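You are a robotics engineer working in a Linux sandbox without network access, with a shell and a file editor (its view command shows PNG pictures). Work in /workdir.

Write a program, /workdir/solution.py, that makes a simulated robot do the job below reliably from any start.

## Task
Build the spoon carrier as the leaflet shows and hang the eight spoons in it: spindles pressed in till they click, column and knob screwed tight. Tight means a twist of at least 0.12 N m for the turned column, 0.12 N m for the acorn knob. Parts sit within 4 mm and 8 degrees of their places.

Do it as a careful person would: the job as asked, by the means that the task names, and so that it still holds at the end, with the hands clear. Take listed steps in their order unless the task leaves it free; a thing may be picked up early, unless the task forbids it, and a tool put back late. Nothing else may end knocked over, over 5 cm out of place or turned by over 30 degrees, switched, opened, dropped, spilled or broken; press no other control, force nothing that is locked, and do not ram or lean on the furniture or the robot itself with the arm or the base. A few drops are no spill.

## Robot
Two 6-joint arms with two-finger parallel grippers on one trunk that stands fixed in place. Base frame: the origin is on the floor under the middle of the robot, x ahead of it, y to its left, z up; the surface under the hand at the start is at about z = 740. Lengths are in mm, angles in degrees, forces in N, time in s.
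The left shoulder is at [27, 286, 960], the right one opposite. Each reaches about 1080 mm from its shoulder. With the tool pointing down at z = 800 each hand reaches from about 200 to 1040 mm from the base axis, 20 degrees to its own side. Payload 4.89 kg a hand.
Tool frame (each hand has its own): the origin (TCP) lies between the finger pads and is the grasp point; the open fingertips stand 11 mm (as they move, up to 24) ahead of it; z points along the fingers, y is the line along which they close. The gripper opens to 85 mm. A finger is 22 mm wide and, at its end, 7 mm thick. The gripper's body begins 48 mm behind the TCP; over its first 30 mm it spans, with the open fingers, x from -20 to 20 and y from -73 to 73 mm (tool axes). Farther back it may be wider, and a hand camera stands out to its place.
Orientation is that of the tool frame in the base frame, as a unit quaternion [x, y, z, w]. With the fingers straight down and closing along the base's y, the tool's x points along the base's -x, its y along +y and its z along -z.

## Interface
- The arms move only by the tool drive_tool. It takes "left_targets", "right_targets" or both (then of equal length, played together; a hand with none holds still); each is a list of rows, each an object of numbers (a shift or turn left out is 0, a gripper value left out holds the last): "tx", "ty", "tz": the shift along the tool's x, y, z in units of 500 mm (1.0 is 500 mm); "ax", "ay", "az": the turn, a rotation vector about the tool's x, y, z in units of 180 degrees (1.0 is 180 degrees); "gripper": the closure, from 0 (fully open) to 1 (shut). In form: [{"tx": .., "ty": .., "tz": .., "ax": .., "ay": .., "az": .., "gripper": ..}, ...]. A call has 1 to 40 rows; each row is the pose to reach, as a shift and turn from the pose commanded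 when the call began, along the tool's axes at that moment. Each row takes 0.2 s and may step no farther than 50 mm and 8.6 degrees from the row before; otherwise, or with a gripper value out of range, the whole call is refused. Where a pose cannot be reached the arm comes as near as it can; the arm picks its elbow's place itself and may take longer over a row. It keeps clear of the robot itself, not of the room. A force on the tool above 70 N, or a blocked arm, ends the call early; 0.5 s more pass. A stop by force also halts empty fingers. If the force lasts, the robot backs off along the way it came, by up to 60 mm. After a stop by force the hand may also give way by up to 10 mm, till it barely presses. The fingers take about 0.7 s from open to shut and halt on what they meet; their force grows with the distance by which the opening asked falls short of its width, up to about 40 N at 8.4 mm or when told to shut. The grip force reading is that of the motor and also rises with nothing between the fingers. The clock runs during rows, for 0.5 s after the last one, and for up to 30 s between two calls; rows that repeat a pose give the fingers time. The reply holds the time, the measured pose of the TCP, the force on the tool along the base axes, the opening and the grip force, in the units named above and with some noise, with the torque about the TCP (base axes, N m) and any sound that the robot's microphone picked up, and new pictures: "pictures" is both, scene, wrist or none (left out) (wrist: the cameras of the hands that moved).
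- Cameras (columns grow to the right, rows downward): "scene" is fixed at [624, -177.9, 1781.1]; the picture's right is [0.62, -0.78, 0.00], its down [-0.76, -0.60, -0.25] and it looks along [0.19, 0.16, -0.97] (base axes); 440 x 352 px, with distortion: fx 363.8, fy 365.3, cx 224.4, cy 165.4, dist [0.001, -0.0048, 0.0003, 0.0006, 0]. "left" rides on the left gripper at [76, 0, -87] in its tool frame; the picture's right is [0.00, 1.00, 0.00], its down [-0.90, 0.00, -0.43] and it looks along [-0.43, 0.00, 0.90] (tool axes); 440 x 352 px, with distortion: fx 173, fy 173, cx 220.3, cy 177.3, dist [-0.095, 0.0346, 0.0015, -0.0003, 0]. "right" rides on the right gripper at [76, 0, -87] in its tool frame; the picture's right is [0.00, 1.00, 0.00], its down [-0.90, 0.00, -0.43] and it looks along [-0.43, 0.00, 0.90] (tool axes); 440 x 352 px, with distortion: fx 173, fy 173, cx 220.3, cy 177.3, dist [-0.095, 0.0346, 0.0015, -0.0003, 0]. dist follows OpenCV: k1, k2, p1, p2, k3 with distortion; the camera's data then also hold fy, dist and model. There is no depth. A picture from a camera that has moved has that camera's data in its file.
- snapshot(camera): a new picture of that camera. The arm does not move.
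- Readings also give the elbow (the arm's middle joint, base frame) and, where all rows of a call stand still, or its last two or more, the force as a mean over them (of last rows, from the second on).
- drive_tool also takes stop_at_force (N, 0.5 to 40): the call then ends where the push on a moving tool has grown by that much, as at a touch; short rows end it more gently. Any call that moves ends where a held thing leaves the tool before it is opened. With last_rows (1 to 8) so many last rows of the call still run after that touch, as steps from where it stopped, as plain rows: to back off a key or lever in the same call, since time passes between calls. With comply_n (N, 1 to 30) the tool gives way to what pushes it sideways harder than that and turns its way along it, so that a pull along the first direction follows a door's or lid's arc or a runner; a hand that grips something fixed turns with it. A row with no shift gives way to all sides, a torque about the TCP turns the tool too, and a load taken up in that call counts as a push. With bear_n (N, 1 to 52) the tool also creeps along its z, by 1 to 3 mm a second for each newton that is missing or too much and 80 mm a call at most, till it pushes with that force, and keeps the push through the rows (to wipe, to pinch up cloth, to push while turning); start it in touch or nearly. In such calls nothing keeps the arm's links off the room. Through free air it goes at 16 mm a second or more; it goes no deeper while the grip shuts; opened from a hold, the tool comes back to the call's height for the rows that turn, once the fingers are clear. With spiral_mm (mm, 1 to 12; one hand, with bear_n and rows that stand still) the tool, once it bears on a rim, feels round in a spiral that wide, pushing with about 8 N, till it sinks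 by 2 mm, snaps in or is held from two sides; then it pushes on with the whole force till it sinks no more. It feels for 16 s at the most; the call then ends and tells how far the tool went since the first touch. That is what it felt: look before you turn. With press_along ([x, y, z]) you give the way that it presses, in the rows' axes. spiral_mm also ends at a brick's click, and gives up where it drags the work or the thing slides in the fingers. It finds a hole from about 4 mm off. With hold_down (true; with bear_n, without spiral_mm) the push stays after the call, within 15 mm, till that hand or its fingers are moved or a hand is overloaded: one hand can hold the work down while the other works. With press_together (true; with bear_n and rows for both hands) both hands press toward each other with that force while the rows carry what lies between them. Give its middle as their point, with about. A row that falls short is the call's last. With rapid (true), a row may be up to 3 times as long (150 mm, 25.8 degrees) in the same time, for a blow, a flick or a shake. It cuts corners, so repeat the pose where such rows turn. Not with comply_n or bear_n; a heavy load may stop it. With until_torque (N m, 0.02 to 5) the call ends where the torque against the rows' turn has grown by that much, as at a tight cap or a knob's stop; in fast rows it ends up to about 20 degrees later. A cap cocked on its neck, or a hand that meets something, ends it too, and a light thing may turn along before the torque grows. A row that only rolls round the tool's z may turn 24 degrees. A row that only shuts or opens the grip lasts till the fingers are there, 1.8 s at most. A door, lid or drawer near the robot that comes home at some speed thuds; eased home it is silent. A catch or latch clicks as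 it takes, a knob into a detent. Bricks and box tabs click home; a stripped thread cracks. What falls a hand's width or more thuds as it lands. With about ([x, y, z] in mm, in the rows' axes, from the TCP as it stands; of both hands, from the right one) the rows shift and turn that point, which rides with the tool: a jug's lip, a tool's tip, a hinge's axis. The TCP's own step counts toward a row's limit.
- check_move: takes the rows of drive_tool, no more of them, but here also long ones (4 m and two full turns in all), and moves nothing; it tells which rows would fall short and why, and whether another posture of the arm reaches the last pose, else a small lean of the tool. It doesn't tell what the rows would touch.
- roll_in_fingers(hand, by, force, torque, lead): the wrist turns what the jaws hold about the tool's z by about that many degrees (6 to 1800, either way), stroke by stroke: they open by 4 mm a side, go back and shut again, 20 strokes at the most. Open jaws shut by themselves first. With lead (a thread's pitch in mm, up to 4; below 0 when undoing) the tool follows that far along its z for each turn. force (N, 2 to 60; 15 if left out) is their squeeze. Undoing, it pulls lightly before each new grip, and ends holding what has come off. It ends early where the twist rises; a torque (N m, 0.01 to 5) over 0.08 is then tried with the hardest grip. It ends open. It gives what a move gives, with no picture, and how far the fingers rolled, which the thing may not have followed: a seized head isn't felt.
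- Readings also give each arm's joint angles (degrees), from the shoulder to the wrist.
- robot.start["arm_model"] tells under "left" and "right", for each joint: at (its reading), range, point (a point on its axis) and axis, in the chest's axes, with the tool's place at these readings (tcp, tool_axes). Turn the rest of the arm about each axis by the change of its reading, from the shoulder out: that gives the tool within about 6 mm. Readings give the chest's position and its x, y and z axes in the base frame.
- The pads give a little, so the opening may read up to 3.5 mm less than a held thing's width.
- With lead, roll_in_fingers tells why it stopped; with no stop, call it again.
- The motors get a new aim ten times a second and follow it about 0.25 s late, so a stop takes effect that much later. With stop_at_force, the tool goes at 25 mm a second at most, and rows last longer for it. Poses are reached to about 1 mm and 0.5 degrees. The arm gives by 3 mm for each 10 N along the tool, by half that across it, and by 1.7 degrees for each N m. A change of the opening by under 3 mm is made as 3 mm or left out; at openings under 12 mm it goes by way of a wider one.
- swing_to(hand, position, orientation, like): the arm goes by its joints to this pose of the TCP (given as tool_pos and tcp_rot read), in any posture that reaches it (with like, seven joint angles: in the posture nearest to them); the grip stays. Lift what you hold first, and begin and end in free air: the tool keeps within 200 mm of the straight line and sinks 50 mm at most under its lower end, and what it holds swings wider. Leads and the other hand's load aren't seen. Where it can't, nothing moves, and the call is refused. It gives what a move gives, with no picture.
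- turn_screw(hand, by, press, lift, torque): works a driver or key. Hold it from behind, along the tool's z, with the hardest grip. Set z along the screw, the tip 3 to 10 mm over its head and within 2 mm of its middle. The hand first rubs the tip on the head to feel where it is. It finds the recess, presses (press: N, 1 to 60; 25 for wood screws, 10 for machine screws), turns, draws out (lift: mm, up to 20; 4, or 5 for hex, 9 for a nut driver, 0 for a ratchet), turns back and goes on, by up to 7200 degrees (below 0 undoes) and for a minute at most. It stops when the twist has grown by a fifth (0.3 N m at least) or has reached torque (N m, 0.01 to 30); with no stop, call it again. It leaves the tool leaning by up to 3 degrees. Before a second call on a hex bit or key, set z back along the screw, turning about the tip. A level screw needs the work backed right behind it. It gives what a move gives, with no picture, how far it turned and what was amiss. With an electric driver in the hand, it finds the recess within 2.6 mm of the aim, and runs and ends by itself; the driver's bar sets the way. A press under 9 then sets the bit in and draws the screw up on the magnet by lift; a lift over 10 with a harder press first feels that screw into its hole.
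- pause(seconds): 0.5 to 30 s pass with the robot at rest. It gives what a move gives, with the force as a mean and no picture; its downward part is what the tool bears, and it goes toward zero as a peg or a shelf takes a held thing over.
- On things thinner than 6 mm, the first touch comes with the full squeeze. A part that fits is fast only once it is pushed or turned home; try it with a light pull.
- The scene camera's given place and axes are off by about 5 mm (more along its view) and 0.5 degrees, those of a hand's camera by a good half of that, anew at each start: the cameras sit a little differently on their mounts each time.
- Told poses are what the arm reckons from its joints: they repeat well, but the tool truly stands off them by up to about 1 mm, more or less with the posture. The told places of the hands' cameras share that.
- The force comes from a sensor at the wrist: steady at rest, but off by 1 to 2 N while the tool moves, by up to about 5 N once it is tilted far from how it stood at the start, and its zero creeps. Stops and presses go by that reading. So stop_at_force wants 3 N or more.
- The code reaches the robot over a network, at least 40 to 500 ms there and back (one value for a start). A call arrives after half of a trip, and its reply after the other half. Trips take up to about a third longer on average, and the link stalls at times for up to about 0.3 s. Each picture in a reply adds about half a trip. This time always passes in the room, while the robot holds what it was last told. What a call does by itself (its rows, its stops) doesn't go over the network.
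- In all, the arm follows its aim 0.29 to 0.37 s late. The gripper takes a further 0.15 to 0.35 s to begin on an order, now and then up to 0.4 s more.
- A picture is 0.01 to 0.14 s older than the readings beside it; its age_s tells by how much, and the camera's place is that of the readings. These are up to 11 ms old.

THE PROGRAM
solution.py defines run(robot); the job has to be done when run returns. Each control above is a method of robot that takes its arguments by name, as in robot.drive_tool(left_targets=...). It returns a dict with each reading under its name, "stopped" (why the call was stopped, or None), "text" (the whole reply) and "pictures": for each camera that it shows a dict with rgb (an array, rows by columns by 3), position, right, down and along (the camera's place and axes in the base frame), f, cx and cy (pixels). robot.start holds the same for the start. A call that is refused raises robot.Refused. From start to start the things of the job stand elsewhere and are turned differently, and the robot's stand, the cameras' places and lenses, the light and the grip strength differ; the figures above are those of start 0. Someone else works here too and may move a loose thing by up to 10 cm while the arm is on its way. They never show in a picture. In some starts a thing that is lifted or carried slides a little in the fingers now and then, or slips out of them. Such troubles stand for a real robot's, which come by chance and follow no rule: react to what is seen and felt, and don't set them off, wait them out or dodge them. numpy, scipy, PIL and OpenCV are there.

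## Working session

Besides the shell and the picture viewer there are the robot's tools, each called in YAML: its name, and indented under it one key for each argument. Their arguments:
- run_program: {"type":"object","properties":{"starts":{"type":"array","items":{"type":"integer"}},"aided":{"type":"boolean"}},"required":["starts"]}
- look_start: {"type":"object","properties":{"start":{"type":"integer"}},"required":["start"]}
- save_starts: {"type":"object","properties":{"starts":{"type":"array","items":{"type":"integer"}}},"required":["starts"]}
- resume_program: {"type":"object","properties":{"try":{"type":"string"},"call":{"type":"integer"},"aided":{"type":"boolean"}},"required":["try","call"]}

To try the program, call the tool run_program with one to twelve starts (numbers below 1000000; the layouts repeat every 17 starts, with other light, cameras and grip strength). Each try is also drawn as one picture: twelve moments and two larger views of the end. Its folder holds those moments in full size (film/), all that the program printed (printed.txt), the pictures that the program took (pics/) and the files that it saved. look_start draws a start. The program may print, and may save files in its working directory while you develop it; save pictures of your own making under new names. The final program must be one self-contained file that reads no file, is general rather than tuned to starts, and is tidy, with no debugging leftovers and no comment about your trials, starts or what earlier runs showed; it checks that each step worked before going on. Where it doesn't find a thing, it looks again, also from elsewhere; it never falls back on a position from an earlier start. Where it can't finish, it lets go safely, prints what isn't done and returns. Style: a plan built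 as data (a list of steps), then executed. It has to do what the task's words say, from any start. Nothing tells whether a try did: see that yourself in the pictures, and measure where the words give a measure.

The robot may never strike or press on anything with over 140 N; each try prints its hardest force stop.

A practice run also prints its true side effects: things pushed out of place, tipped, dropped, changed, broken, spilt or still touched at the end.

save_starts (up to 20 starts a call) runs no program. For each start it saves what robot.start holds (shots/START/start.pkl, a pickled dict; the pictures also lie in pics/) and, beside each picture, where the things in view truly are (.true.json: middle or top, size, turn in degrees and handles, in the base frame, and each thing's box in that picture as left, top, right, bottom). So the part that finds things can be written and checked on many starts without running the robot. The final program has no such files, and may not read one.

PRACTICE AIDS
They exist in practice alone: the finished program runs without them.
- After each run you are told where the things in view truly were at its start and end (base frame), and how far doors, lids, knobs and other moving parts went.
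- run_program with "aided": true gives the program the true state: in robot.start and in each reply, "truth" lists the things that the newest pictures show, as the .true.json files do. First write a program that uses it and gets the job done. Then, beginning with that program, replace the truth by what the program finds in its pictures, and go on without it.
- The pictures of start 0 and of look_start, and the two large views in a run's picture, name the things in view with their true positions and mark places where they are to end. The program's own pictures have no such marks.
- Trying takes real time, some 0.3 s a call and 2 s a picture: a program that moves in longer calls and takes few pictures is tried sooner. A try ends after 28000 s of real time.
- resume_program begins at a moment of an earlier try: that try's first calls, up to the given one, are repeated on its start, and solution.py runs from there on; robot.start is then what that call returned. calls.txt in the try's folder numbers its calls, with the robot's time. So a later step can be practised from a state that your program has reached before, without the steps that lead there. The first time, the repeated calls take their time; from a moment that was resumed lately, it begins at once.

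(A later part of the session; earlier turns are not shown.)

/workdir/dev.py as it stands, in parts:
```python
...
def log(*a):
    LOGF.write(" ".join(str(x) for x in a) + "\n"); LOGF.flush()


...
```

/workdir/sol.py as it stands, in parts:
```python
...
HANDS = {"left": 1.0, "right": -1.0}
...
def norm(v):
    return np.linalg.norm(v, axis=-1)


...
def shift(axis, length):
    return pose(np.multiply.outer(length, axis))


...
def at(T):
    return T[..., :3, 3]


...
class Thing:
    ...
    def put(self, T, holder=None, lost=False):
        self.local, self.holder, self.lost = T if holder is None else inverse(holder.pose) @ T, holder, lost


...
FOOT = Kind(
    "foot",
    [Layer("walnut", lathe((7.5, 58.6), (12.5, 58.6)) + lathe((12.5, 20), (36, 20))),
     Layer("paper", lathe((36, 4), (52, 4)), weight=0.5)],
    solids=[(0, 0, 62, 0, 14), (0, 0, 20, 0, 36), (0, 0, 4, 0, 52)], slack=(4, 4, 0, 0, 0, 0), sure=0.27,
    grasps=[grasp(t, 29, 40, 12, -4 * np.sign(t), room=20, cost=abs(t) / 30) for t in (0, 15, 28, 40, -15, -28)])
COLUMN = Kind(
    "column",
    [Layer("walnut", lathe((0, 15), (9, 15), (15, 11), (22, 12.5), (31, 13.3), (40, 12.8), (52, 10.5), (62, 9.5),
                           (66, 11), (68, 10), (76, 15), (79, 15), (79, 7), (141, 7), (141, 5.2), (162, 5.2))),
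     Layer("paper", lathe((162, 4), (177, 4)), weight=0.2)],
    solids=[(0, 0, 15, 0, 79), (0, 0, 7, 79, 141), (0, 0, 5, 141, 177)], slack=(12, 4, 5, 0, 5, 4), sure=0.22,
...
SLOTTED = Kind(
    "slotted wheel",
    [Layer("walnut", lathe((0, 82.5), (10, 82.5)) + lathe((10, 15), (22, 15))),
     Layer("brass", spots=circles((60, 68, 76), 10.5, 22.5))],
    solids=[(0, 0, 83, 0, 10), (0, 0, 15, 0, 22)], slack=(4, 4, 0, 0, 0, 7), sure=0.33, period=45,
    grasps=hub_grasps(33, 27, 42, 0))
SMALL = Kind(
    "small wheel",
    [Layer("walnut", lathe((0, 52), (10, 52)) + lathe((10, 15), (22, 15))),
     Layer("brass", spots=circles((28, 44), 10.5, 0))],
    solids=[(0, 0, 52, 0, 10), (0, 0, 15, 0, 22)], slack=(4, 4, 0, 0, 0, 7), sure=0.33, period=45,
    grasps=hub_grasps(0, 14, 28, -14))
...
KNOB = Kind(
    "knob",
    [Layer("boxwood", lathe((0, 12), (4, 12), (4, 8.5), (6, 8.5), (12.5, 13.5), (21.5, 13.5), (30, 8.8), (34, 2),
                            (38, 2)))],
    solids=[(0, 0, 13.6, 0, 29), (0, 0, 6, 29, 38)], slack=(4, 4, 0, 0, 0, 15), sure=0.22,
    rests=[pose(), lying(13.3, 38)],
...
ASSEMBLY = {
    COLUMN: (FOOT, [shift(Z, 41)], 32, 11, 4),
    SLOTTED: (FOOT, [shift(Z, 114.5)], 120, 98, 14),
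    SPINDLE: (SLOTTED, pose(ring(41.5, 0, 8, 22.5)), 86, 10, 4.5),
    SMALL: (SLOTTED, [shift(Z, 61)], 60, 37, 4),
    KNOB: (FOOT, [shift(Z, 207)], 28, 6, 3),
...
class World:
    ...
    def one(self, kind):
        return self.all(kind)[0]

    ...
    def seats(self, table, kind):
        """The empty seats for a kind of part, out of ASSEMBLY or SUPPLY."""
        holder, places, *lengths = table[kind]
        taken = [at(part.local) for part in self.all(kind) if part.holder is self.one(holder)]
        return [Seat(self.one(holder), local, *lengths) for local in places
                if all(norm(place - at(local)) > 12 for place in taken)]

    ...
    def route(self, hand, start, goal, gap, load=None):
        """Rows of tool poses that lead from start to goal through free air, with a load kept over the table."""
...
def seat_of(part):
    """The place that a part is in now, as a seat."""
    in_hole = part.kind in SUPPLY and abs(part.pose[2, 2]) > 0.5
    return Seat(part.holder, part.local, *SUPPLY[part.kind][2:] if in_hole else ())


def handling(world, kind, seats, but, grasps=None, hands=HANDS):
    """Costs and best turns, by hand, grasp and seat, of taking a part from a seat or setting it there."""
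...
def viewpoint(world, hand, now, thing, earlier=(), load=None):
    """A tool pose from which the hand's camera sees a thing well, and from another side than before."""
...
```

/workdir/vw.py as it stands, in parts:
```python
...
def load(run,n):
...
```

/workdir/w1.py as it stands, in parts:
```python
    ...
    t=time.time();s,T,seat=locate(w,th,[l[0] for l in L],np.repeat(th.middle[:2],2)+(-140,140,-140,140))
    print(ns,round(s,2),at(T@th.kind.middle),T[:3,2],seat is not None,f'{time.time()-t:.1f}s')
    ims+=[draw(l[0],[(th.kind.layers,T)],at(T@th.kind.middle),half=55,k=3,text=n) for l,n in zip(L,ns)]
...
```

```bash
cd /workdir; cat src/e_fit.py; cat fake.py
```

```text
# ---------------------------------------------------------------- finding and measuring

def in_sight(view, points, others):
    """Which of the points none of the other things hides."""
    rays = points[:, None] + unit(view.eye - points)[:, None] * np.arange(4, 130, 5)[:, None]
    return distance(others, rays, 1).min(1) > 0


def fit(layers, start, views, spread, about, others=()):
    """Moves a model till its outlines and studs lie on the pictures; returns its pose and a score.

    spread holds the uncertainty of the three shifts and three turns in the frame about.
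    """
    spread = np.array(spread, float)
    free = spread > 0
    mean, cover = np.zeros(free.sum()), np.eye(free.sum())

    def poses(guesses):
        full = np.zeros((len(guesses), 6))
        full[:, free] = guesses * spread[free]
        return about @ pose(full[:, :3]) @ spin(full[:, 3:]) @ inverse(about) @ start

    for sigma, reach in ((2.2, 2.4), (1.2, 1.5), (0.7, 1.1)):
        now, probes = poses(mean[None])[0], []
        for view, layer in itertools.product(views, layers):
            if layer.pieces:
                points, offsets, normals = view.outline(moved(layer.pieces, now))
            else:
                points, offsets, normals = apply(now, layer.spots), np.zeros((len(layer.spots), 2)), None
            if not len(points):
                continue
            seen = (lookup(view.open, (view.project(points) + offsets)[None])[0] > 0.9) & in_sight(view, points, others)
            if seen.sum() >= 4:
                probes.append((view, blur(view.maps[layer.material], sigma if layer.pieces else sigma - 0.6),
                               apply(inverse(now), points[seen]), offsets[seen],
                               None if normals is None else normals[seen] * reach, layer.weight * seen.mean()))
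        if not probes:
            return start, 0.0
        evidence = sum(probe[-1] for probe in probes)

        def score(guesses):
            total, candidates = 0, poses(guesses)
            for view, image, points, offsets, across, weight in probes:
                uv = view.project(apply(candidates, points)) + offsets
                value = lookup(image, uv) if across is None else lookup(image, uv - across) - lookup(image, uv + across)
                total = total + weight * value.mean(1)
            return total / evidence

        for _ in range(6):
            guesses = RANDOM.multivariate_normal(mean, cover, 50 * len(mean))
            best = guesses[np.argsort(0.004 * dot(guesses, guesses) - score(guesses))[:6 * len(mean)]]
            cover = 0.3 * cover + 0.7 * (best - mean).T @ (best - mean) / len(best)
            mean = best.mean(0)
        cover = 2 * cover + 0.002 * np.eye(len(mean))
    return poses(mean[None])[0], float(score(mean[None])[0]) * min(1, evidence / (0.4 * min(len(views), 4)))


def upright(T):
    return slant(T[..., :3, 2]) < 45


def fit_level(kind, start, views, others):
    """Fits a thing that rests on a level surface."""
    level = pose(at(start @ kind.middle)) @ turn(Z, bearing(start[:3, 1]) - 90)
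    return fit(kind.layers, start, views, kind.slack, level, others)


def fit_freely(kind, start, views, others):
    """Fits a thing that may lie or lean in any way."""
    spread = (3, 3, 7, 5, 5, 20 * bool(kind.period)) if kind.slender else (8, 8, 12, 8, 8, 7 * bool(kind.period))
    return fit(kind.layers, start, views, spread, start @ kind.middle, others)


def level_map(views, material, raster):
    """How much each point of a raster looks like a material, over all views that show it."""
    total = weight = 0
    for view in views:
        uv = view.project(raster)
        share = lookup(view.open, uv) * unit(view.eye - raster)[..., 2] ** 6
        total, weight = total + share * lookup(view.maps[material], uv), weight + share
    return (total / (weight + 0.02)).astype(np.float32)


def template(pieces, half, cell, rim):
    """Weights that compare a body, seen from above, with a rim around it."""
    inside = np.zeros((2 * half + 1,) * 2, np.uint8)
    for piece in pieces:
        hull = cv2.convexHull(((piece[:, 1::-1] / cell + half) * 16).round().astype(np.int32))
        cv2.fillConvexPoly(inside, hull, 1, shift=4)
    depth, away = (cv2.distanceTransform(mask, cv2.DIST_L2, 3) * cell for mask in (inside, 1 - inside))
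    band, border = (depth > 0) & (depth < 4 * rim), (away > 0) & (away < rim)
    return (band / band.sum() - border / border.sum()).astype(np.float32)


def search(kind, views, others, area, rests, family=()):
    """The likeliest pose of a thing that rests within an area of the table, and its score."""
    cell, rim = (2.0, 7) if kind.material == "boxwood" else (3.0, 9)
    distinct = ({"walnut", "boxwood"}, {"walnut", "pine"})
    alike = [thing for thing in others if {kind.material, thing.kind.material} not in distinct]
    bare = [view.without(alike) for view in views]
    guesses = []
    for rest in rests:
        pieces = moved(kind.layers[0].pieces, rest)
        half = int((norm(np.concatenate(pieces)[:, :2]).max() + rim) / cell) + 2
        level = 0 if kind is LEAFLET else pieces[0][:, 2].max() if upright(rest) else at(rest)[2]
        raster = plane(np.add(area, np.multiply([-1, 1, -1, 1], half * cell)), TABLE + level, cell)
        image = level_map(bare, kind.material, raster)
        period = kind.period if upright(rest) else 360
        yaws = np.zeros(1) if period < 90 else np.arange(-period / 2, period / 2, max(3, 200 / half))
        scores = np.array([cv2.matchTemplate(image, template(moved(pieces, turn(Z, yaw)), half, cell, rim),
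                                             cv2.TM_CCORR) for yaw in yaws])
        nudges = turn(Z, [-15, 0, 15]) if period == 45 else shift(X, [-20, 0, 20]) if kind is COLUMN else [pose()]
        for _ in range(4):
            k, i, j = np.unravel_index(scores.argmax(), scores.shape)
            place = pose(raster[i + half, j + half] - level * Z) @ turn(Z, yaws[k])
            guesses += [(scores[k, i, j], place @ nudge @ rest) for nudge in nudges]
            similar = np.abs(wrap(yaws - yaws[k], max(period, 90))) < 40
            scores[similar, max(i - 10, 0):i + 11, max(j - 10, 0):j + 11] = -1
    best = max(score for score, _ in guesses)
    fits = [fit_level(kind, T, views, [*others, *family]) + (score,)
            for score, T in guesses if score >= min(best, 0.6 * best)]
    return max(fits, key=lambda f: f[1] + f[2] / 2)[:2]


def rods(kind, views, area):
    """Guesses for a slender thing in any pose: straight runs in space that show its material in all views."""
    cell = 3.0 if area[3] - area[2] < 400 else 5.0
    space = np.array([plane(area, TABLE + height, cell) for height in np.arange(3, 210, cell)])
    total, weight = 0, 0.7
    for view in views:
        width = int(45 * view.picture["f"] / (view.eye[2] - TABLE)) | 1
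        narrow = cv2.morphologyEx(blur(view.maps[kind.material].clip(0), 1), cv2.MORPH_TOPHAT, np.ones((width, width)))
        uv = view.project(space)
        total, weight = total + lookup(narrow * view.open, uv), weight + lookup(view.open, uv)
    volume = total / weight
    middles = space.reshape(-1, 3)[np.argsort(volume, None)[-2400::4]]
    heading, lean = grid(np.arange(0, 360, 7.5), np.arange(0, 91, 10))
    frames = turn(Z, heading) @ turn(Y, lean)
    along = np.linspace(-0.45, 0.45, 9)[:, None] * kind.length * frames[:, None, :3, 2]
    cells = ((middles[:, None, None] + along - space[0, 0, 0]) / cell)[..., [2, 0, 1]]
    scores = map_coordinates(volume, np.moveaxis(cells, -1, 0), order=0).mean(-1)
    guesses = []
    for _ in range(3):
        i, k = np.unravel_index(scores.argmax(), scores.shape)
        rolls = (0, 60, 120) if kind.period else (0,)
        guesses += [pose(middles[i]) @ frames[k] @ turn(Y, end) @ turn(Z, roll) @ inverse(kind.middle)
                    for end in (0, 180) for roll in rolls]
        scores[norm(middles - middles[i]) < kind.length / 6] = -1
    return guesses


def filled(kind, T, views, others):
    """The share of a thing's axis that shows its material."""
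    axis = apply(T, np.outer(np.linspace(0.06, 0.88, 12) * kind.length, Z))
    shown = seen = 0
    for view in views:
        uv = view.project(axis)[None]
        visible = in_sight(view, axis, others) * lookup(view.open, uv)[0]
        shown += visible @ (lookup(blur(view.maps[kind.material], 0.8), uv)[0] / 0.2).clip(0, 1)
        seen += visible.sum()
    return shown / max(seen, 12)


def front_edge(views, things):
    """A frame on the table's front edge, its x pointing onto the table."""
    cell = 4.0
    raster = plane((500, 760, -500, 500), TABLE, cell)
    step = np.diff(blur(level_map([view.without(things) for view in views], "table", raster), 1.5), axis=0)
    xs, slopes = grid(np.arange(540, 720, 2.0), np.linspace(-0.2, 0.2, 41))
    rows = (xs[:, None] + slopes[:, None] * raster[0, :, 1] - raster[0, 0, 0]) / cell - 0.5
    best = lookup(step, np.stack(np.broadcast_arrays(np.arange(step.shape[1]), rows), -1)).sum(1).argmax()
    return pose((xs[best], 0, TABLE)) @ turn(Z, -np.degrees(np.arctan(slopes[best])))
"""kinematic dry run: planning only"""
import sol,sys,time,pickle
from sol import *
np.set_printoptions(precision=1,suppress=True,linewidth=170)
class Fake:
    class Refused(Exception): pass
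    def __init__(s):
        s.T={'left':pose((536,165,1004))@DOWN,'right':pose((632,-267,1092))@DOWN};s.g={'left':85.,'right':85.};s.t=0;s.start=s.rep();s.width=0;s.n=0
    def rep(s,**k):
        d=dict(stopped=None,clock=s.t)
        for h in HANDS: d.update({h+'_tool_pos':at(s.T[h]),h+'_tcp_rot':Rotation.from_matrix(s.T[h][:3,:3]).as_quat(),h+'_finger_gap':s.g[h],h+'_ft_torque':[0,0,0]})
        d.update(k);return d
    def drive_tool(s,**k):
        h='left' if 'left_targets' in k else 'right';rows=k[h+'_targets'];assert len(rows)<=40
        P=np.array([s.T[h]]+[s.T[h]@pose(np.array([r['tx'],r['ty'],r['tz']])*500)@spin(np.array([r['ax'],r['ay'],r['az']])*180) for r in rows])
        D=inverse(P[:-1])@P[1:];assert norm(at(D)).max()<48 and norm(rotation_vector(D)).max()<8.2,(norm(at(D)).max(),norm(rotation_vector(D)).max())
        s.T[h]=P[-1];s.t+=.2*len(rows)+.8
        if 'stop_at_force' in k and s.cell.arms[h].held is not None: s.T[h]=shift(Z,7)@P[-1];return s.rep(stopped='force') if len(rows)<21 or norm(at(D[-1]))<.1 else (s.T.__setitem__(h,P[-1]) or s.rep())
        if 'gripper' in rows[-1]: s.g[h]=max((1-rows[-1]['gripper'])*85,s.width)
        if 'bear_n' in k: return s.rep(heard='snap',stopped='x')
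        if 'until_torque' in k: return s.rep(stopped='torque grew')
        return s.rep()
    def roll_in_fingers(s,**k): s.t+=140;return s.rep(**{'fingers rolled':720})
def dry(w,front,verbose=False):
    r=Fake();cell=Cell(r);r.cell=cell;W=cell.world;K={k.name:k for k in (LEAFLET,RACK,BLOCK,SLOTTED,SMALL,FOOT,COLUMN,KNOB)}
    W.things=[Thing(K[n],T) for n,T in w];W.front=front
    b=W.one(BLOCK)
    if b.pose[1,0]>0: b.local=b.local@turn(Z,180)
    for kind,(holder,places,*_) in SUPPLY.items(): W.things+=[Thing(kind,l,W.one(holder)) for l in places]
    class V:
        def __init__(s,arm): s.eye=at(arm.pose@pose(CAMERA));r.t+=.5;r.n+=1
    Arm.look=lambda a:V(a);sol.confirm=lambda *a:True
    sol.locate=lambda w,t,*a:(1,t.pose,None)
    def co(arm,part,tool,hold):
        r.width=hold.width;CO(arm,part,tool,hold);r.width=0
    def tw(arm,part):
        return .2
    log=[]
    def pk(arm,m):
        c=handling(W,m.part.kind,[seat_of(m.part)],[m.part],[m.grasp],[arm.name])[0].min();c2=handling(W,m.part.kind,[m.seat],[m.part],[m.grasp],[arm.name])[0].min()
        j=[g is m.grasp for g in m.part.kind.grasps].index(True)
        log.append(f"{m.part.kind.name[:3]}{'' if m.seat.in_carrier else '>'}:{arm.name[0]}{j}/{c:.0f}/{c2:.0f}");PK(arm,m)
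    def mc(cell,angle=0): log.append(f"T{angle}");MC(cell,angle)
    sol.close_on,sol.pick,sol.twist,sol.move_carrier=co,pk,tw,mc
    t=time.time();ok=True
    for st in PLAN[1:]:
        if not attempt(cell,st): ok=False;break
    print('OK' if ok else 'FAIL',W.site[:2].round(),f'{r.t:.0f}s {r.n}pics cpu{time.time()-t:.0f}',' '.join(log),flush=True)
    return ok
CO,PK,MC=sol.close_on,sol.pick,sol.move_carrier
if __name__=='__main__':
    W=pickle.load(open('tmp/worlds.pkl','rb'))
    for i in map(int,sys.argv[1:]):
        print(i,end=' ');dry(W[i][:-1],W[i][-1][1])
```

```bash
cd /workdir; for d in runs/056_start161 runs/056_start5003; do echo == $d; grep -B5 -A6 "held up" $d/log.txt | grep -v "TEXT\|look$" | cut -c1-210; done; cat runs/059_start184/printed.txt; sed -n 260,400p dev.py; cat runs/063_start5140/calls.txt | sed -n 148,160p | cut -c1-150
```

```text
== runs/056_start161
  locate spindle [ 931.3 -136.2  747. ] tilt 90 0.47 
FIND spindle 0.48 moved [-0.1 -2.8 -0.4] 0.7deg err [ 0.3 -0.2  1. ] tilt 90/91
  183 390s r drive 16  [ 868.6 -130.   811.5] lean34 F [ 5.4  1.7 12.1] Tz0.21 gap 0.0
  184 391s r drive 1  [ 867.9 -130.3  811.8] lean34 F [10.1  3.7 23.5] Tz0.42 gap 0.0
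  185 392s r drive 2  [ 881.8 -134.3  799.3] lean32 F [0.1 1.4 0. ] Tz0.02 gap 0.0
TROUBLE the right arm was held up on its way < _run_code <module> run <module> roll_test travel arrive
TESTFAIL the right arm was held up on its way
== runs/056_start5003
  70 176s r drive 21  [ 855.4 -167.3  825.2] lean32 F [ 0.6  5.2 30.8] Tz0.33 gap 0.0
  71 178s r drive 4  [ 866.3 -179.   829.4] lean34 F [ 1.5 -1.5  3.5] Tz0.20 gap 0.0 STOP stopped in row 4 (right hand): the arm was blocked (hand on something outside); the commanded pose is now the measured o
  72 180s r drive 3  [ 856.7 -161.9  823.4] lean32 F [10.7 -1.1 22.1] Tz-0.06 gap 0.0
TROUBLE the right arm was held up on its way < _run_code <module> run <module> roll_test travel arrive
TESTFAIL the right arm was held up on its way
  73 188s r drive 21  [ 505.5 -441.1  984.6] lean13 F [ 0.  -0.6  0.2] Tz-0.01 gap 0.0
  74 drive_tool REFUSED row 1 steps farther than a row can; nothing moved
TROUBLE drive_tool was refused: row 1 steps farther than a row can; nothing moved < roll_test carry use travel arrive drive call
TESTFAIL drive_tool was refused: row 1 steps farther than a row can; nothing moved
  75 192s r drive 5  [ 430.7 -519.7 1060. ] lean0 F [ 0.2 -0.2 -0.7] Tz-0.01 gap 0.0
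While trying to screw the column tight onto the foot: the left arm was held up on its way.
While trying to press in spindle 3: the spindle slipped out of the fingers.
The carrier is built and the eight spoons hang in it.
            for k in range(3):
                try:
                    recover(cell); carry(cell, [part], w.seats(SUPPLY, SPINDLE) if 0 else free_spots(w, part, SPINDLE.rests[0], 10)); break
                except MISHAPS: pass
            log("FETCHED", part.middle, "drags", part.drags, "time", round(STATE["clock"] - t0)); print("fetched", part.middle, "drags", part.drags)
        except MISHAPS as e:
            log("TESTFAIL", e)
148 413.3 s drive_tool
149 415.3 s drive_tool
150 416.9 s drive_tool
151 422.2 s drive_tool
152 427.1 s drive_tool
153 428.9 s drive_tool
154 430.0 s drive_tool
155 431.1 s drive_tool
156 433.2 s drive_tool
157 436.2 s drive_tool
158 437.9 s drive_tool
159 440.7 s drive_tool
160 442.4 s drive_tool
```

```bash
cd /workdir; export OMP_NUM_THREADS=1; cat vw.py | head -60; cat > tmp/frc.py <<'EOF'
import glob, re, numpy as np
rows=[]
for f in sorted(glob.glob('runs/0[56]*/log.txt')):
    L=open(f).read().split('\n'); prev=''
    for j,x in enumerate(L):
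        m=re.match(r'\s+(\d+) \d+s . drive (\d+)  \[.*F \[(.*?)\].*gap ([\d.]+)',x)
        if m:
            F=np.array(m.group(3).split(),float); n=int(m.group(2))
            rows.append((np.linalg.norm(F),n,'bear_n' in prev or 'until' in prev,f.split('/')[1],x[:130]))
        if re.match(r'\s+\d+ \d+s',x): prev=x
r=[x for x in rows if x[1]>1 and not x[2]]
a=np.array([x[0] for x in r]); print(len(a),np.percentile(a,[50,90,99,99.9]))
for x in sorted(r,reverse=True)[:40]: print(f'{x[0]:.0f}',x[3],x[4])
EOF
python tmp/frc.py
```

```text
import sol,pickle,glob,sys,os
from sol import *
np.set_printoptions(precision=1,suppress=True,linewidth=170)
KINDS={k.name:k for k in (LEAFLET,RACK,BLOCK,SLOTTED,SMALL,FOOT,COLUMN,KNOB,SPINDLE,SPOON)}
TRUE_NAME = {"foot": "round foot", "column": "turned column", "knob": "acorn knob", "slotted wheel": "slotted wheel","small wheel": "small wheel", "spindle": "turned spindle", "spoon": "boxwood spoon"}
class A:
    def __init__(s,name,T,gap,world): s.name,s.pose,s.gap,s.world=name,T,gap,world
    @property
    def held(s): return next((t for t in s.world.things if t.holder is s),None)
def rd(run): return glob.glob(f'/workdir/runs/*{run}')[-1] if not os.path.isdir(run) else run
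def calls(run): return [int(f[-8:-4]) for f in sorted(glob.glob(rd(run)+'/v*.pkl'))]
import functools
@functools.cache
def level(r,hand):
    ds=[pickle.load(open(f'{r}/v{n:04d}.pkl','rb')) for n in calls(r)[:8]]
    c=[View(dict(d['pic'],rgb=cv2.imdecode(d['png'],1)),d['tool'],d['gap'],d['trim'],np.full(3,130.)).colours for d in ds if d['hand']==hand]
    return table_colour(np.concatenate(c)).mean() if c else 130.
def load(run,n):
    d=pickle.load(open(f'{rd(run)}/v{n:04d}.pkl','rb'));pic=dict(d['pic'],rgb=cv2.imdecode(d['png'],1))
    col=d['colour']
    if col is None: col=np.full(3,130.)
    elif col.mean()<3: col=col*level(rd(run),d['hand'])
    v=View(pic,d['tool'],d['gap'],d['trim'],col);v.hand=d['hand'];w=World();w.front,w.site=d['world']['front'],d['world']['site']
    arm=A(d['hand'],d['tool'],d['gap'],w)
    w.things=[Thing(KINDS[t[0]],t[1],None,t[3]) for t in d['world']['things']]
    for th,t in zip(w.things,d['world']['things']): th.holder=None if t[2] is None else arm if isinstance(t[2],str) else w.things[t[2]]
    tr=d['truth'];v.truth=(tr['things'] if isinstance(tr,dict) else tr) or []
    return v,w,arm
def draw(v,items,centre,half=60,k=4,text=''):
    im=cv2.resize(v.picture['rgb'][...,::-1],None,fx=k,fy=k,interpolation=cv2.INTER_CUBIC)
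    for (layers,T),col in zip(items,[(255,255,0),(255,0,255),(0,255,0),(0,0,255)]*9):
        for L in layers:
            if L.pieces: P,o,n=v.outline([apply(T,p) for p in L.pieces]);uv=v.project(P)+o
            else: uv=v.project(apply(T,L.spots))
            for u in ((uv+.5)*k-.5).round().astype(int): cv2.circle(im,tuple(map(int,u)),1,col,-1)
    c=(v.project(np.array(centre,float))*k).astype(int).clip(0,(440*k,352*k))
    im=np.pad(im,((half*k,)*2,(half*k,)*2,(0,0)))[c[1]:c[1]+2*half*k,c[0]:c[0]+2*half*k].copy()
    cv2.putText(im,str(text),(3,14),0,.5,(255,255,255));return im
def sheet(ims,cols):
    ims=list(ims)
    while len(ims)%cols: ims.append(ims[0]*0)
    cv2.imwrite('/workdir/tmp/m.png',np.vstack([np.hstack(ims[i:i+cols]) for i in range(0,len(ims),cols)]))
12387 [ 1.17473401  2.42280829  7.11613475 19.42363534]
61 055_start161   672 1535s l drive 2  [1092.2  192.2  799.4] lean43 F [-13.3  31.4  50.8] Tz-0.64 gap 0.0
49 063_start5140   204 523s r drive 13  [658.7 -90.7 838.2] lean20 F [ -8.2 -29.1  39. ] Tz0.94 gap 74.3
48 063_start5140   180 481s l drive 18  [ 701.7 -101.6  859.3] lean31 F [-4.2 -3.1 47.6] Tz0.17 gap 77.1
46 063_start5140   197 513s r drive 3  [672.3 -86.8 853.5] lean19 F [-5.2 -9.1 44.8] Tz0.26 gap 81.2
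45 063_start5140   200 517s r drive 3  [673.3 -80.3 846.3] lean19 F [ 6.6  5.2 44.5] Tz-0.37 gap 78.0
38 063_start5140   199 516s r drive 4  [ 714.  -140.7  850.7] lean21 F [-1.1 -5.6 37.4] Tz0.12 gap 81.2
34 063_start5140   191 505s r drive 14  [676.3 -87.8 857. ] lean21 F [  7.6 -18.1  27.3] Tz-0.22 gap 83.6
33 055_start161   671 1534s l drive 5  [1089.5  191.6  802.2] lean43 F [-11.3  15.8  27.1] Tz-0.44 gap 0.0
31 056_start5003   70 176s r drive 21  [ 855.4 -167.3  825.2] lean32 F [ 0.6  5.2 30.8] Tz0.33 gap 0.0
26 063_start5140   194 509s r drive 4  [673.7 -88.5 853.5] lean20 F [  0.4 -18.1  18.8] Tz0.08 gap 80.8
25 056_start5003   72 180s r drive 3  [ 856.7 -161.9  823.4] lean32 F [10.7 -1.1 22.1] Tz-0.06 gap 0.0
23 063_start5140   181 482s l drive 2  [ 704.1 -102.5  866.3] lean30 F [-0.7  3.1 22.5] Tz-0.07 gap 79.2 STOP stopped in row 2 (left hand): the for
20 063_start5140   196 512s r drive 5  [ 714.6 -145.6  859.1] lean20 F [-1.3  1.1 19.7] Tz-0.04 gap 85.5
19 055_start161   673 1546s l drive 2  [1062.   179.   790.7] lean45 F [11.2 -3.8 14.7] Tz0.33 gap 0.0
17 055_start161   684 1590s l drive 5  [1089.1  188.4  793.6] lean43 F [-9.   8.8 11.9] Tz-0.18 gap 0.0
16 055_start161   696 1633s l drive 5  [1088.8  186.5  792.7] lean43 F [-8.1  6.6 11.9] Tz-0.15 gap 0.0
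14 055_start161   700 1648s l drive 5  [1089.   186.4  791.9] lean43 F [-6.9  6.1 10.3] Tz-0.14 gap 0.0
14 055_start161   704 1663s l drive 5  [1088.8  186.8  791.5] lean43 F [-9.3  6.7  7.7] Tz-0.20 gap 0.0
13 056_start161   183 390s r drive 16  [ 868.6 -130.   811.5] lean34 F [ 5.4  1.7 12.1] Tz0.21 gap 0.0
13 055_start161   680 1575s l drive 5  [1089.   186.2  792.1] lean43 F [-7.9  4.5  8.8] Tz-0.09 gap 0.0
12 055_start161   688 1605s l drive 5  [1088.7  185.6  792.7] lean42 F [-8.1  4.2  8.3] Tz-0.09 gap 0.0
12 055_start161   692 1619s l drive 5  [1088.9  187.3  792. ] lean43 F [-6.8  5.2  8.5] Tz-0.07 gap 0.0
11 062_start5118   472 1292s r drive 2  [691.9 -15.3 972.6] lean0 F [  0.    0.7 -11.4] Tz0.02 gap 25.9
11 062_start5118   547 1462s r drive 2  [695.5 -16.3 972.3] lean0 F [ -0.2   0.4 -11.3] Tz0.02 gap 26.9
11 062_start5119   461 1246s r drive 2  [691.1  34.4 972. ] lean0 F [  0.7   0.1 -11.2] Tz0.01 gap 26.4
11 063_start5143   458 1313s l drive 2  [683.   87.6 971.5] lean0 F [ -0.1  -0.5 -11.2] Tz-0.01 gap 26.8
11 062_start5119   399 1100s r drive 2  [691.8  32.9 972.3] lean0 F [  0.7   0.4 -11. ] Tz0.01 gap 26.4
11 060_start5103   459 1208s r drive 2  [693.2 -17.7 971.5] lean0 F [ -0.2  -0.1 -11. ] Tz0.01 gap 26.9
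11 063_start5137   549 1529s r drive 2  [688.9 -12.9 972.4] lean0 F [  1.    0.4 -10.8] Tz-0.02 gap 26.8
11 060_start5108   501 1309s l drive 2  [693.1  58.  972.7] lean0 F [ -1.2   0.6 -10.7] Tz-0.03 gap 26.7
11 063_start5143   525 1480s l drive 2  [683.5  90.1 972. ] lean0 F [  0.6  -0.2 -10.7] Tz0.01 gap 26.5
11 060_start5104   512 1560s r drive 2  [700.3 -10.9 972.5] lean0 F [  0.7   1.2 -10.6] Tz-0.02 gap 26.9
11 062_start5117   517 1511s r drive 2  [693.3 -14.4 972.5] lean0 F [  1.   -1.3 -10.5] Tz-0.01 gap 26.0
11 063_start5146   580 1663s r drive 2  [688.7  21.6 972.1] lean0 F [  0.7  -0.8 -10.5] Tz0.00 gap 26.4
11 062_start5120   660 1608s r drive 2  [703.   -6.9 972.1] lean0 F [  0.9   0.  -10.5] Tz-0.01 gap 26.9
11 062_start5122   456 1411s r drive 2  [693.   19.7 973. ] lean0 F [  0.6  -0.1 -10.5] Tz-0.03 gap 26.8
10 060_start5104   449 1402s r drive 2  [698.9  -9.1 972. ] lean0 F [  0.6   1.3 -10.4] Tz-0.01 gap 26.2
10 062_start5121   401 1206s r drive 2  [695.7  -8.3 972.1] lean0 F [ -1.5  -0.4 -10.3] Tz-0.01 gap 26.4
10 062_start5117   441 1324s r drive 2  [690.5 -17.  971.9] lean0 F [  0.7  -1.7 -10.2] Tz0.04 gap 26.8
10 063_start5146   499 1471s r drive 2  [692.   23.8 972.5] lean0 F [  0.7  -0.7 -10.3] Tz-0.01 gap 26.9
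```

```bash
cd /workdir; export OMP_NUM_THREADS=1; cat > tmp/rt.py <<'EOF'
import sys; sys.path.insert(0, '/workdir')
from vw import *
import time
v, w, arm = load('063_start5140', 146)
p = w.one(SLOTTED); hold = SLOTTED.grasps[0]
seat = w.seats(ASSEMBLY, SLOTTED)[0]
costs, turns = handling(w, SLOTTED, [seat], [p], [hold], ['right'])
give = SLOTTED.turns[turns.flat[0]]
for up in (110, 89, 40, 5):
  for fall in (0, 10, 25, 60):
    if fall > up: continue
    T = shift(Z, up) @ seat.pose @ give; tool = T @ hold.pose
    p.put(shift(Z, -fall) @ T, lost=True); t = time.time()
    try:
        g = viewpoint(w, 'right', tool, p); r = w.route('right', tool, g, 0)
        print(up, fall, 'ok', at(g), len(r), f'{time.time()-t:.1f}')
    except Trouble as e: print(up, fall, e)
# slip right at the table
for kind in (SLOTTED, SMALL, FOOT, COLUMN, KNOB):
    v, w, arm = load('063_start5140', 24); p = w.one(kind)
    for hold in kind.grasps[:2]:
        c, t = handling(w, kind, [seat_of(p)], [p], [hold]); h = c.argmin()
        if not np.isfinite(c.min()): continue
        tool = p.pose @ kind.turns[t.flat[h]] @ hold.pose; hand = list(HANDS)[h]
        for up in (0, 8, 20):
            try:
                T = shift(Z, up) @ tool; g = viewpoint(w, hand, T, p); r = w.route(hand, T, g, 0); print(kind.name, up, 'ok')
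            except Trouble as e: print(kind.name, up, e)
EOF
ls runs/063_start5140/v0[01]*.pkl | head -60 | xargs -n1 basename | tr '\n' ' '; timeout 550 python tmp/rt.py
```

```text
v0003.pkl v0005.pkl v0007.pkl v0010.pkl v0013.pkl v0015.pkl v0017.pkl v0020.pkl v0022.pkl v0024.pkl v0026.pkl v0039.pkl v0041.pkl v0043.pkl v0057.pkl v0059.pkl v0061.pkl v0074.pkl v0076.pkl v0078.pkl v0091.pkl v0093.pkl v0095.pkl v0097.pkl v0100.pkl v0115.pkl v0126.pkl v0136.pkl v0138.pkl v0140.pkl v0142.pkl v0146.pkl v0161.pkl v0163.pkl v0165.pkl v0169.pkl v0171.pkl v0173.pkl v0175.pkl v0177.pkl v0179.pkl v0185.pkl v0187.pkl v0190.pkl 110 0 ok [ 744.5  -68.8 1066.5] 5 0.0
110 10 ok [ 744.5  -68.8 1056.5] 6 0.0
110 25 ok [ 744.5  -68.8 1041.5] 4 0.0
110 60 ok [ 744.5  -68.8 1006.5] 4 0.0
89 0 ok [ 744.5  -68.8 1045.5] 5 0.0
89 10 ok [ 744.5  -68.8 1035.5] 6 0.0
89 25 ok [ 744.5  -68.8 1020.5] 5 0.0
89 60 ok [744.5 -68.8 985.5] 7 0.0
40 0 ok [744.5 -68.8 996.5] 13 0.7
40 10 ok [744.5 -68.8 986.5] 9 0.1
40 25 ok [744.5 -68.8 971.5] 9 0.1
5 0 ok [744.5 -68.8 961.5] 6 0.0
slotted wheel 0 ok
slotted wheel 8 ok
slotted wheel 20 ok
slotted wheel 0 ok
slotted wheel 8 ok
slotted wheel 20 ok
small wheel 0 ok
small wheel 8 ok
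small wheel 20 ok
small wheel 0 ok
small wheel 8 ok
small wheel 20 ok
foot 0 no free way was found
foot 8 ok
foot 20 ok
foot 0 no free way was found
foot 8 ok
foot 20 ok
```

```bash
cd /workdir; export OMP_NUM_THREADS=1; grep -h "left the tool" runs/*/log.txt | sed 's/.*gap \([0-9.]*\) .*/\1/' | sort -n | uniq -c | tr '\n' ';'; echo; grep -B3 "left the tool" runs/0[4-6]*/log.txt | grep "left the tool" | grep -v "gap 0\.[0-9] " | cut -c1-200 | head -20
```

```text
     56 0.0;      1 TROUBLE the left arm didn't arrive: stopped in row 10 (left hand): the held thing left the tool; the commanded pose is now the measured one < mount3 mount carry drag2 drag travel arrive;      1 TROUBLE the left arm didn't arrive: stopped in row 3 (left hand): the held thing left the tool; the commanded pose is now the measured one < run attempt screw_on close_on back_off line arrive;      1 TROUBLE the right arm didn't arrive: stopped in row 1 (right hand): the held thing left the tool; the commanded pose is now the measured one < run attempt recover find travel arrive;      1 2.0;      1 29.2;      1 29.7;      1 32.5;      1 39.6;
runs/049_start148/log.txt:  195 443s r drive 4  [684.4 -48.9 820.9] lean0 F [ 0.4 -0.3  0.9] Tz0.02 gap 29.7 STOP stopped in row 4 (right hand): the held thing left the tool; the commanded pose is now
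```

```bash
cd /workdir; for f in $(grep -l "left the tool" runs/*/log.txt); do grep -n -B4 -A3 -E "gap (2\.0|29\.2|29\.7|32\.5|39\.6) STOP.*left the tool" $f | cut -c1-190 | sed "s|^|$(echo $f | cut -c6-20) |"; done
```

```text
025_start36/log 43-  29 66s r drive 1  [ 711.1 -193.7  783.4] lean0 F [-0.3 -1.6  4.8] Tz0.18 gap 39.1
025_start36/log 44-  30 68s r drive 4  [ 710.8 -192.6  820.4] lean0 F [-0.4 -0.4 -6.9] Tz-0.01 gap 39.1
025_start36/log 45-  31 look
025_start36/log 46-GAUGE foot [0.52, 0.52] moved [-0.4  1.5 -0.5] 1.1deg err [-0.5  0.9 -0.5] tilt 1/0
025_start36/log 47:  32 70s r drive 7  [691.8  23.3 825. ] lean1 F [-0.2 -0.9  0.4] Tz0.01 gap 29.2 STOP stopped in row 7 (right hand): the held thing left the tool; the commanded pose is now the measured o
025_start36/log 48-  33 look
025_start36/log 49-GAUGE foot [0.01, 0.02] moved [0. 0. 0.] 0.0deg err [-10.1  77.4  41.1] tilt 0/0
025_start36/log 50-  34 72s r drive 2  [693.2  23.  824. ] lean1 F [-0.5 -0.8  1.1] Tz0.01 gap 0.0
025_start39/log 323-  246 look
025_start39/log 324-CONFIRM foot [0.28] moved [-11.6 -11.5   0. ] 0.0deg err [ 0.4 -2.6 -7. ] tilt 0/7
025_start39/log 325-  247 1238s l drive 2  [668.6   0.1 949.7] lean1 F [ 0.2 -3.1  6.9] Tz0.04 gap 39.9
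025_start39/log 326-  248 1239s l drive 11 {'stop_at_force': 7} [667.8  -0.  941.4] lean0 F [ 0.5 -2.3  2.8] Tz0.03 gap 42.7 STOP stopped in row 5 (left hand): the force on the tool changed by as much as wa
025_start39/log 327:  249 1240s l drive 4  [668.1   2.1 978.4] lean1 F [ 0.6 -0.7  0.2] Tz0.02 gap 32.5 STOP stopped in row 3 (left hand): the held thing left the tool; the commanded pose is now the measure
025_start39/log 328-TROUBLE the left arm didn't arrive: stopped in row 3 (left hand): the held thing left the tool; the commanded pose is now the measured one < run attempt screw_on close_on back_off line a
025_start39/log 329-  250 1242s l drive 3  [668.3  -0.2 954.7] lean0 F [ 0.3 -0.7  1.2] Tz0.04 gap 35.3
025_start39/log 330-  251 look
027_start61/log 65-  45 look
027_start61/log 66-CONFIRM foot [0.47] moved [ 2.2 -0.6  0. ] 0.0deg err [ 2.3 -0.4  0. ] tilt 0/0
027_start61/log 67-  46 102s l drive 2  [966.1  81.9 815.6] lean28 F [-0.1 -0.4  0.1] Tz0.02 gap 60.4
027_start61/log 68-  47 106s l drive 11 {'stop_at_force': 7} [984.9  76.8 781.9] lean28 F [ 0.5 -0.6  1.6] Tz0.04 gap 60.4
027_start61/log 69:  48 108s l drive 1  [984.3  77.3 786.7] lean28 F [ 1.2 -0.9  3.3] Tz-0.04 gap 39.6 STOP stopped in row 1 (left hand): the held thing left the tool; the commanded pose is now the measured
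027_start61/log 70-  49 109s l drive 4  [984.5  77.2 825.9] lean28 F [ 0.5 -0.5 -7.2] Tz0.01 gap 39.6
027_start61/log 71-  50 look
027_start61/log 72-GAUGE foot [0.45, 0.45] moved [0. 0. 0.] 0.0deg err [ 2.5 -0.3  0.2] tilt 0/0
032_start90/log 57-  45 109s r drive 11 {'stop_at_force': 7} [925.6 -17.4 782.1] lean15 F [-0.2  0.5  0.8] Tz-0.02 gap 59.8
032_start90/log 58-  46 112s r drive 1  [925.8 -17.6 785. ] lean16 F [-1.7  0.9  5. ] Tz-0.21 gap 40.1
032_start90/log 59-  47 113s r drive 4  [926.2 -17.6 821.6] lean16 F [-0.7  0.9 -7.2] Tz-0.07 gap 40.1
032_start90/log 60-  48 114s r drive 1  [925.3 -17.5 825.4] lean16 F [-0.2  0.4 -6.6] Tz-0.05 gap 40.1
032_start90/log 61:  49 116s r drive 7  [705.7  14.6 825.7] lean16 F [-0.2  0.4  0.4] Tz-0.02 gap 2.0 STOP stopped in row 6 (right hand): the held thing left the tool; the commanded pose is now the measured
032_start90/log 62-TROUBLE the foot slipped out of the fingers < carry place travel arrive drive call3 call
032_start90/log 63-  50 118s r drive 5  [741.8  51.2 851. ] lean3 F [-0.2  0.2 -0.1] Tz-0.01 gap 0.0
032_start90/log 64-  51 120s r drive 1  [741.8  51.  851.1] lean3 F [-0.3 -0.1 -0.1] Tz-0.02 gap 85.3
049_start148/lo 245-CONFIRM foot [0.57] moved [0.  0.3 0. ] 0.0deg err [ 0.7 -0.3  0. ] tilt 0/0
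049_start148/lo 246-  192 436s r drive 2  [683.6 -49.9 819.8] lean0 F [ 0.4 -0.2  1.3] Tz0.04 gap 59.9
049_start148/lo 247-  193 439s r drive 11 {'stop_at_force': 7} [684.  -49.  781.1] lean0 F [ 0.4 -0.1  1. ] Tz0.02 gap 59.9
049_start148/lo 248-  194 441s r drive 1  [684.5 -48.5 784. ] lean0 F [-1.2 -2.2  6.8] Tz-0.18 gap 40.0
049_start148/lo 249:  195 443s r drive 4  [684.4 -48.9 820.9] lean0 F [ 0.4 -0.3  0.9] Tz0.02 gap 29.7 STOP stopped in row 4 (right hand): the held thing left the tool; the commanded pose is now the measure
049_start148/lo 250-TROUBLE the foot slipped out of the fingers < carry pick2 pick line arrive drive call
049_start148/lo 251-  196 445s r drive 4  [735.2 -48.9 850.6] lean3 F [-0.2  0.3  0.3] Tz0.02 gap 0.0
049_start148/lo 252-  197 447s r drive 1  [735.1 -48.9 850.7] lean3 F [0.1 0.1 0.6] Tz0.03 gap 85.3
```

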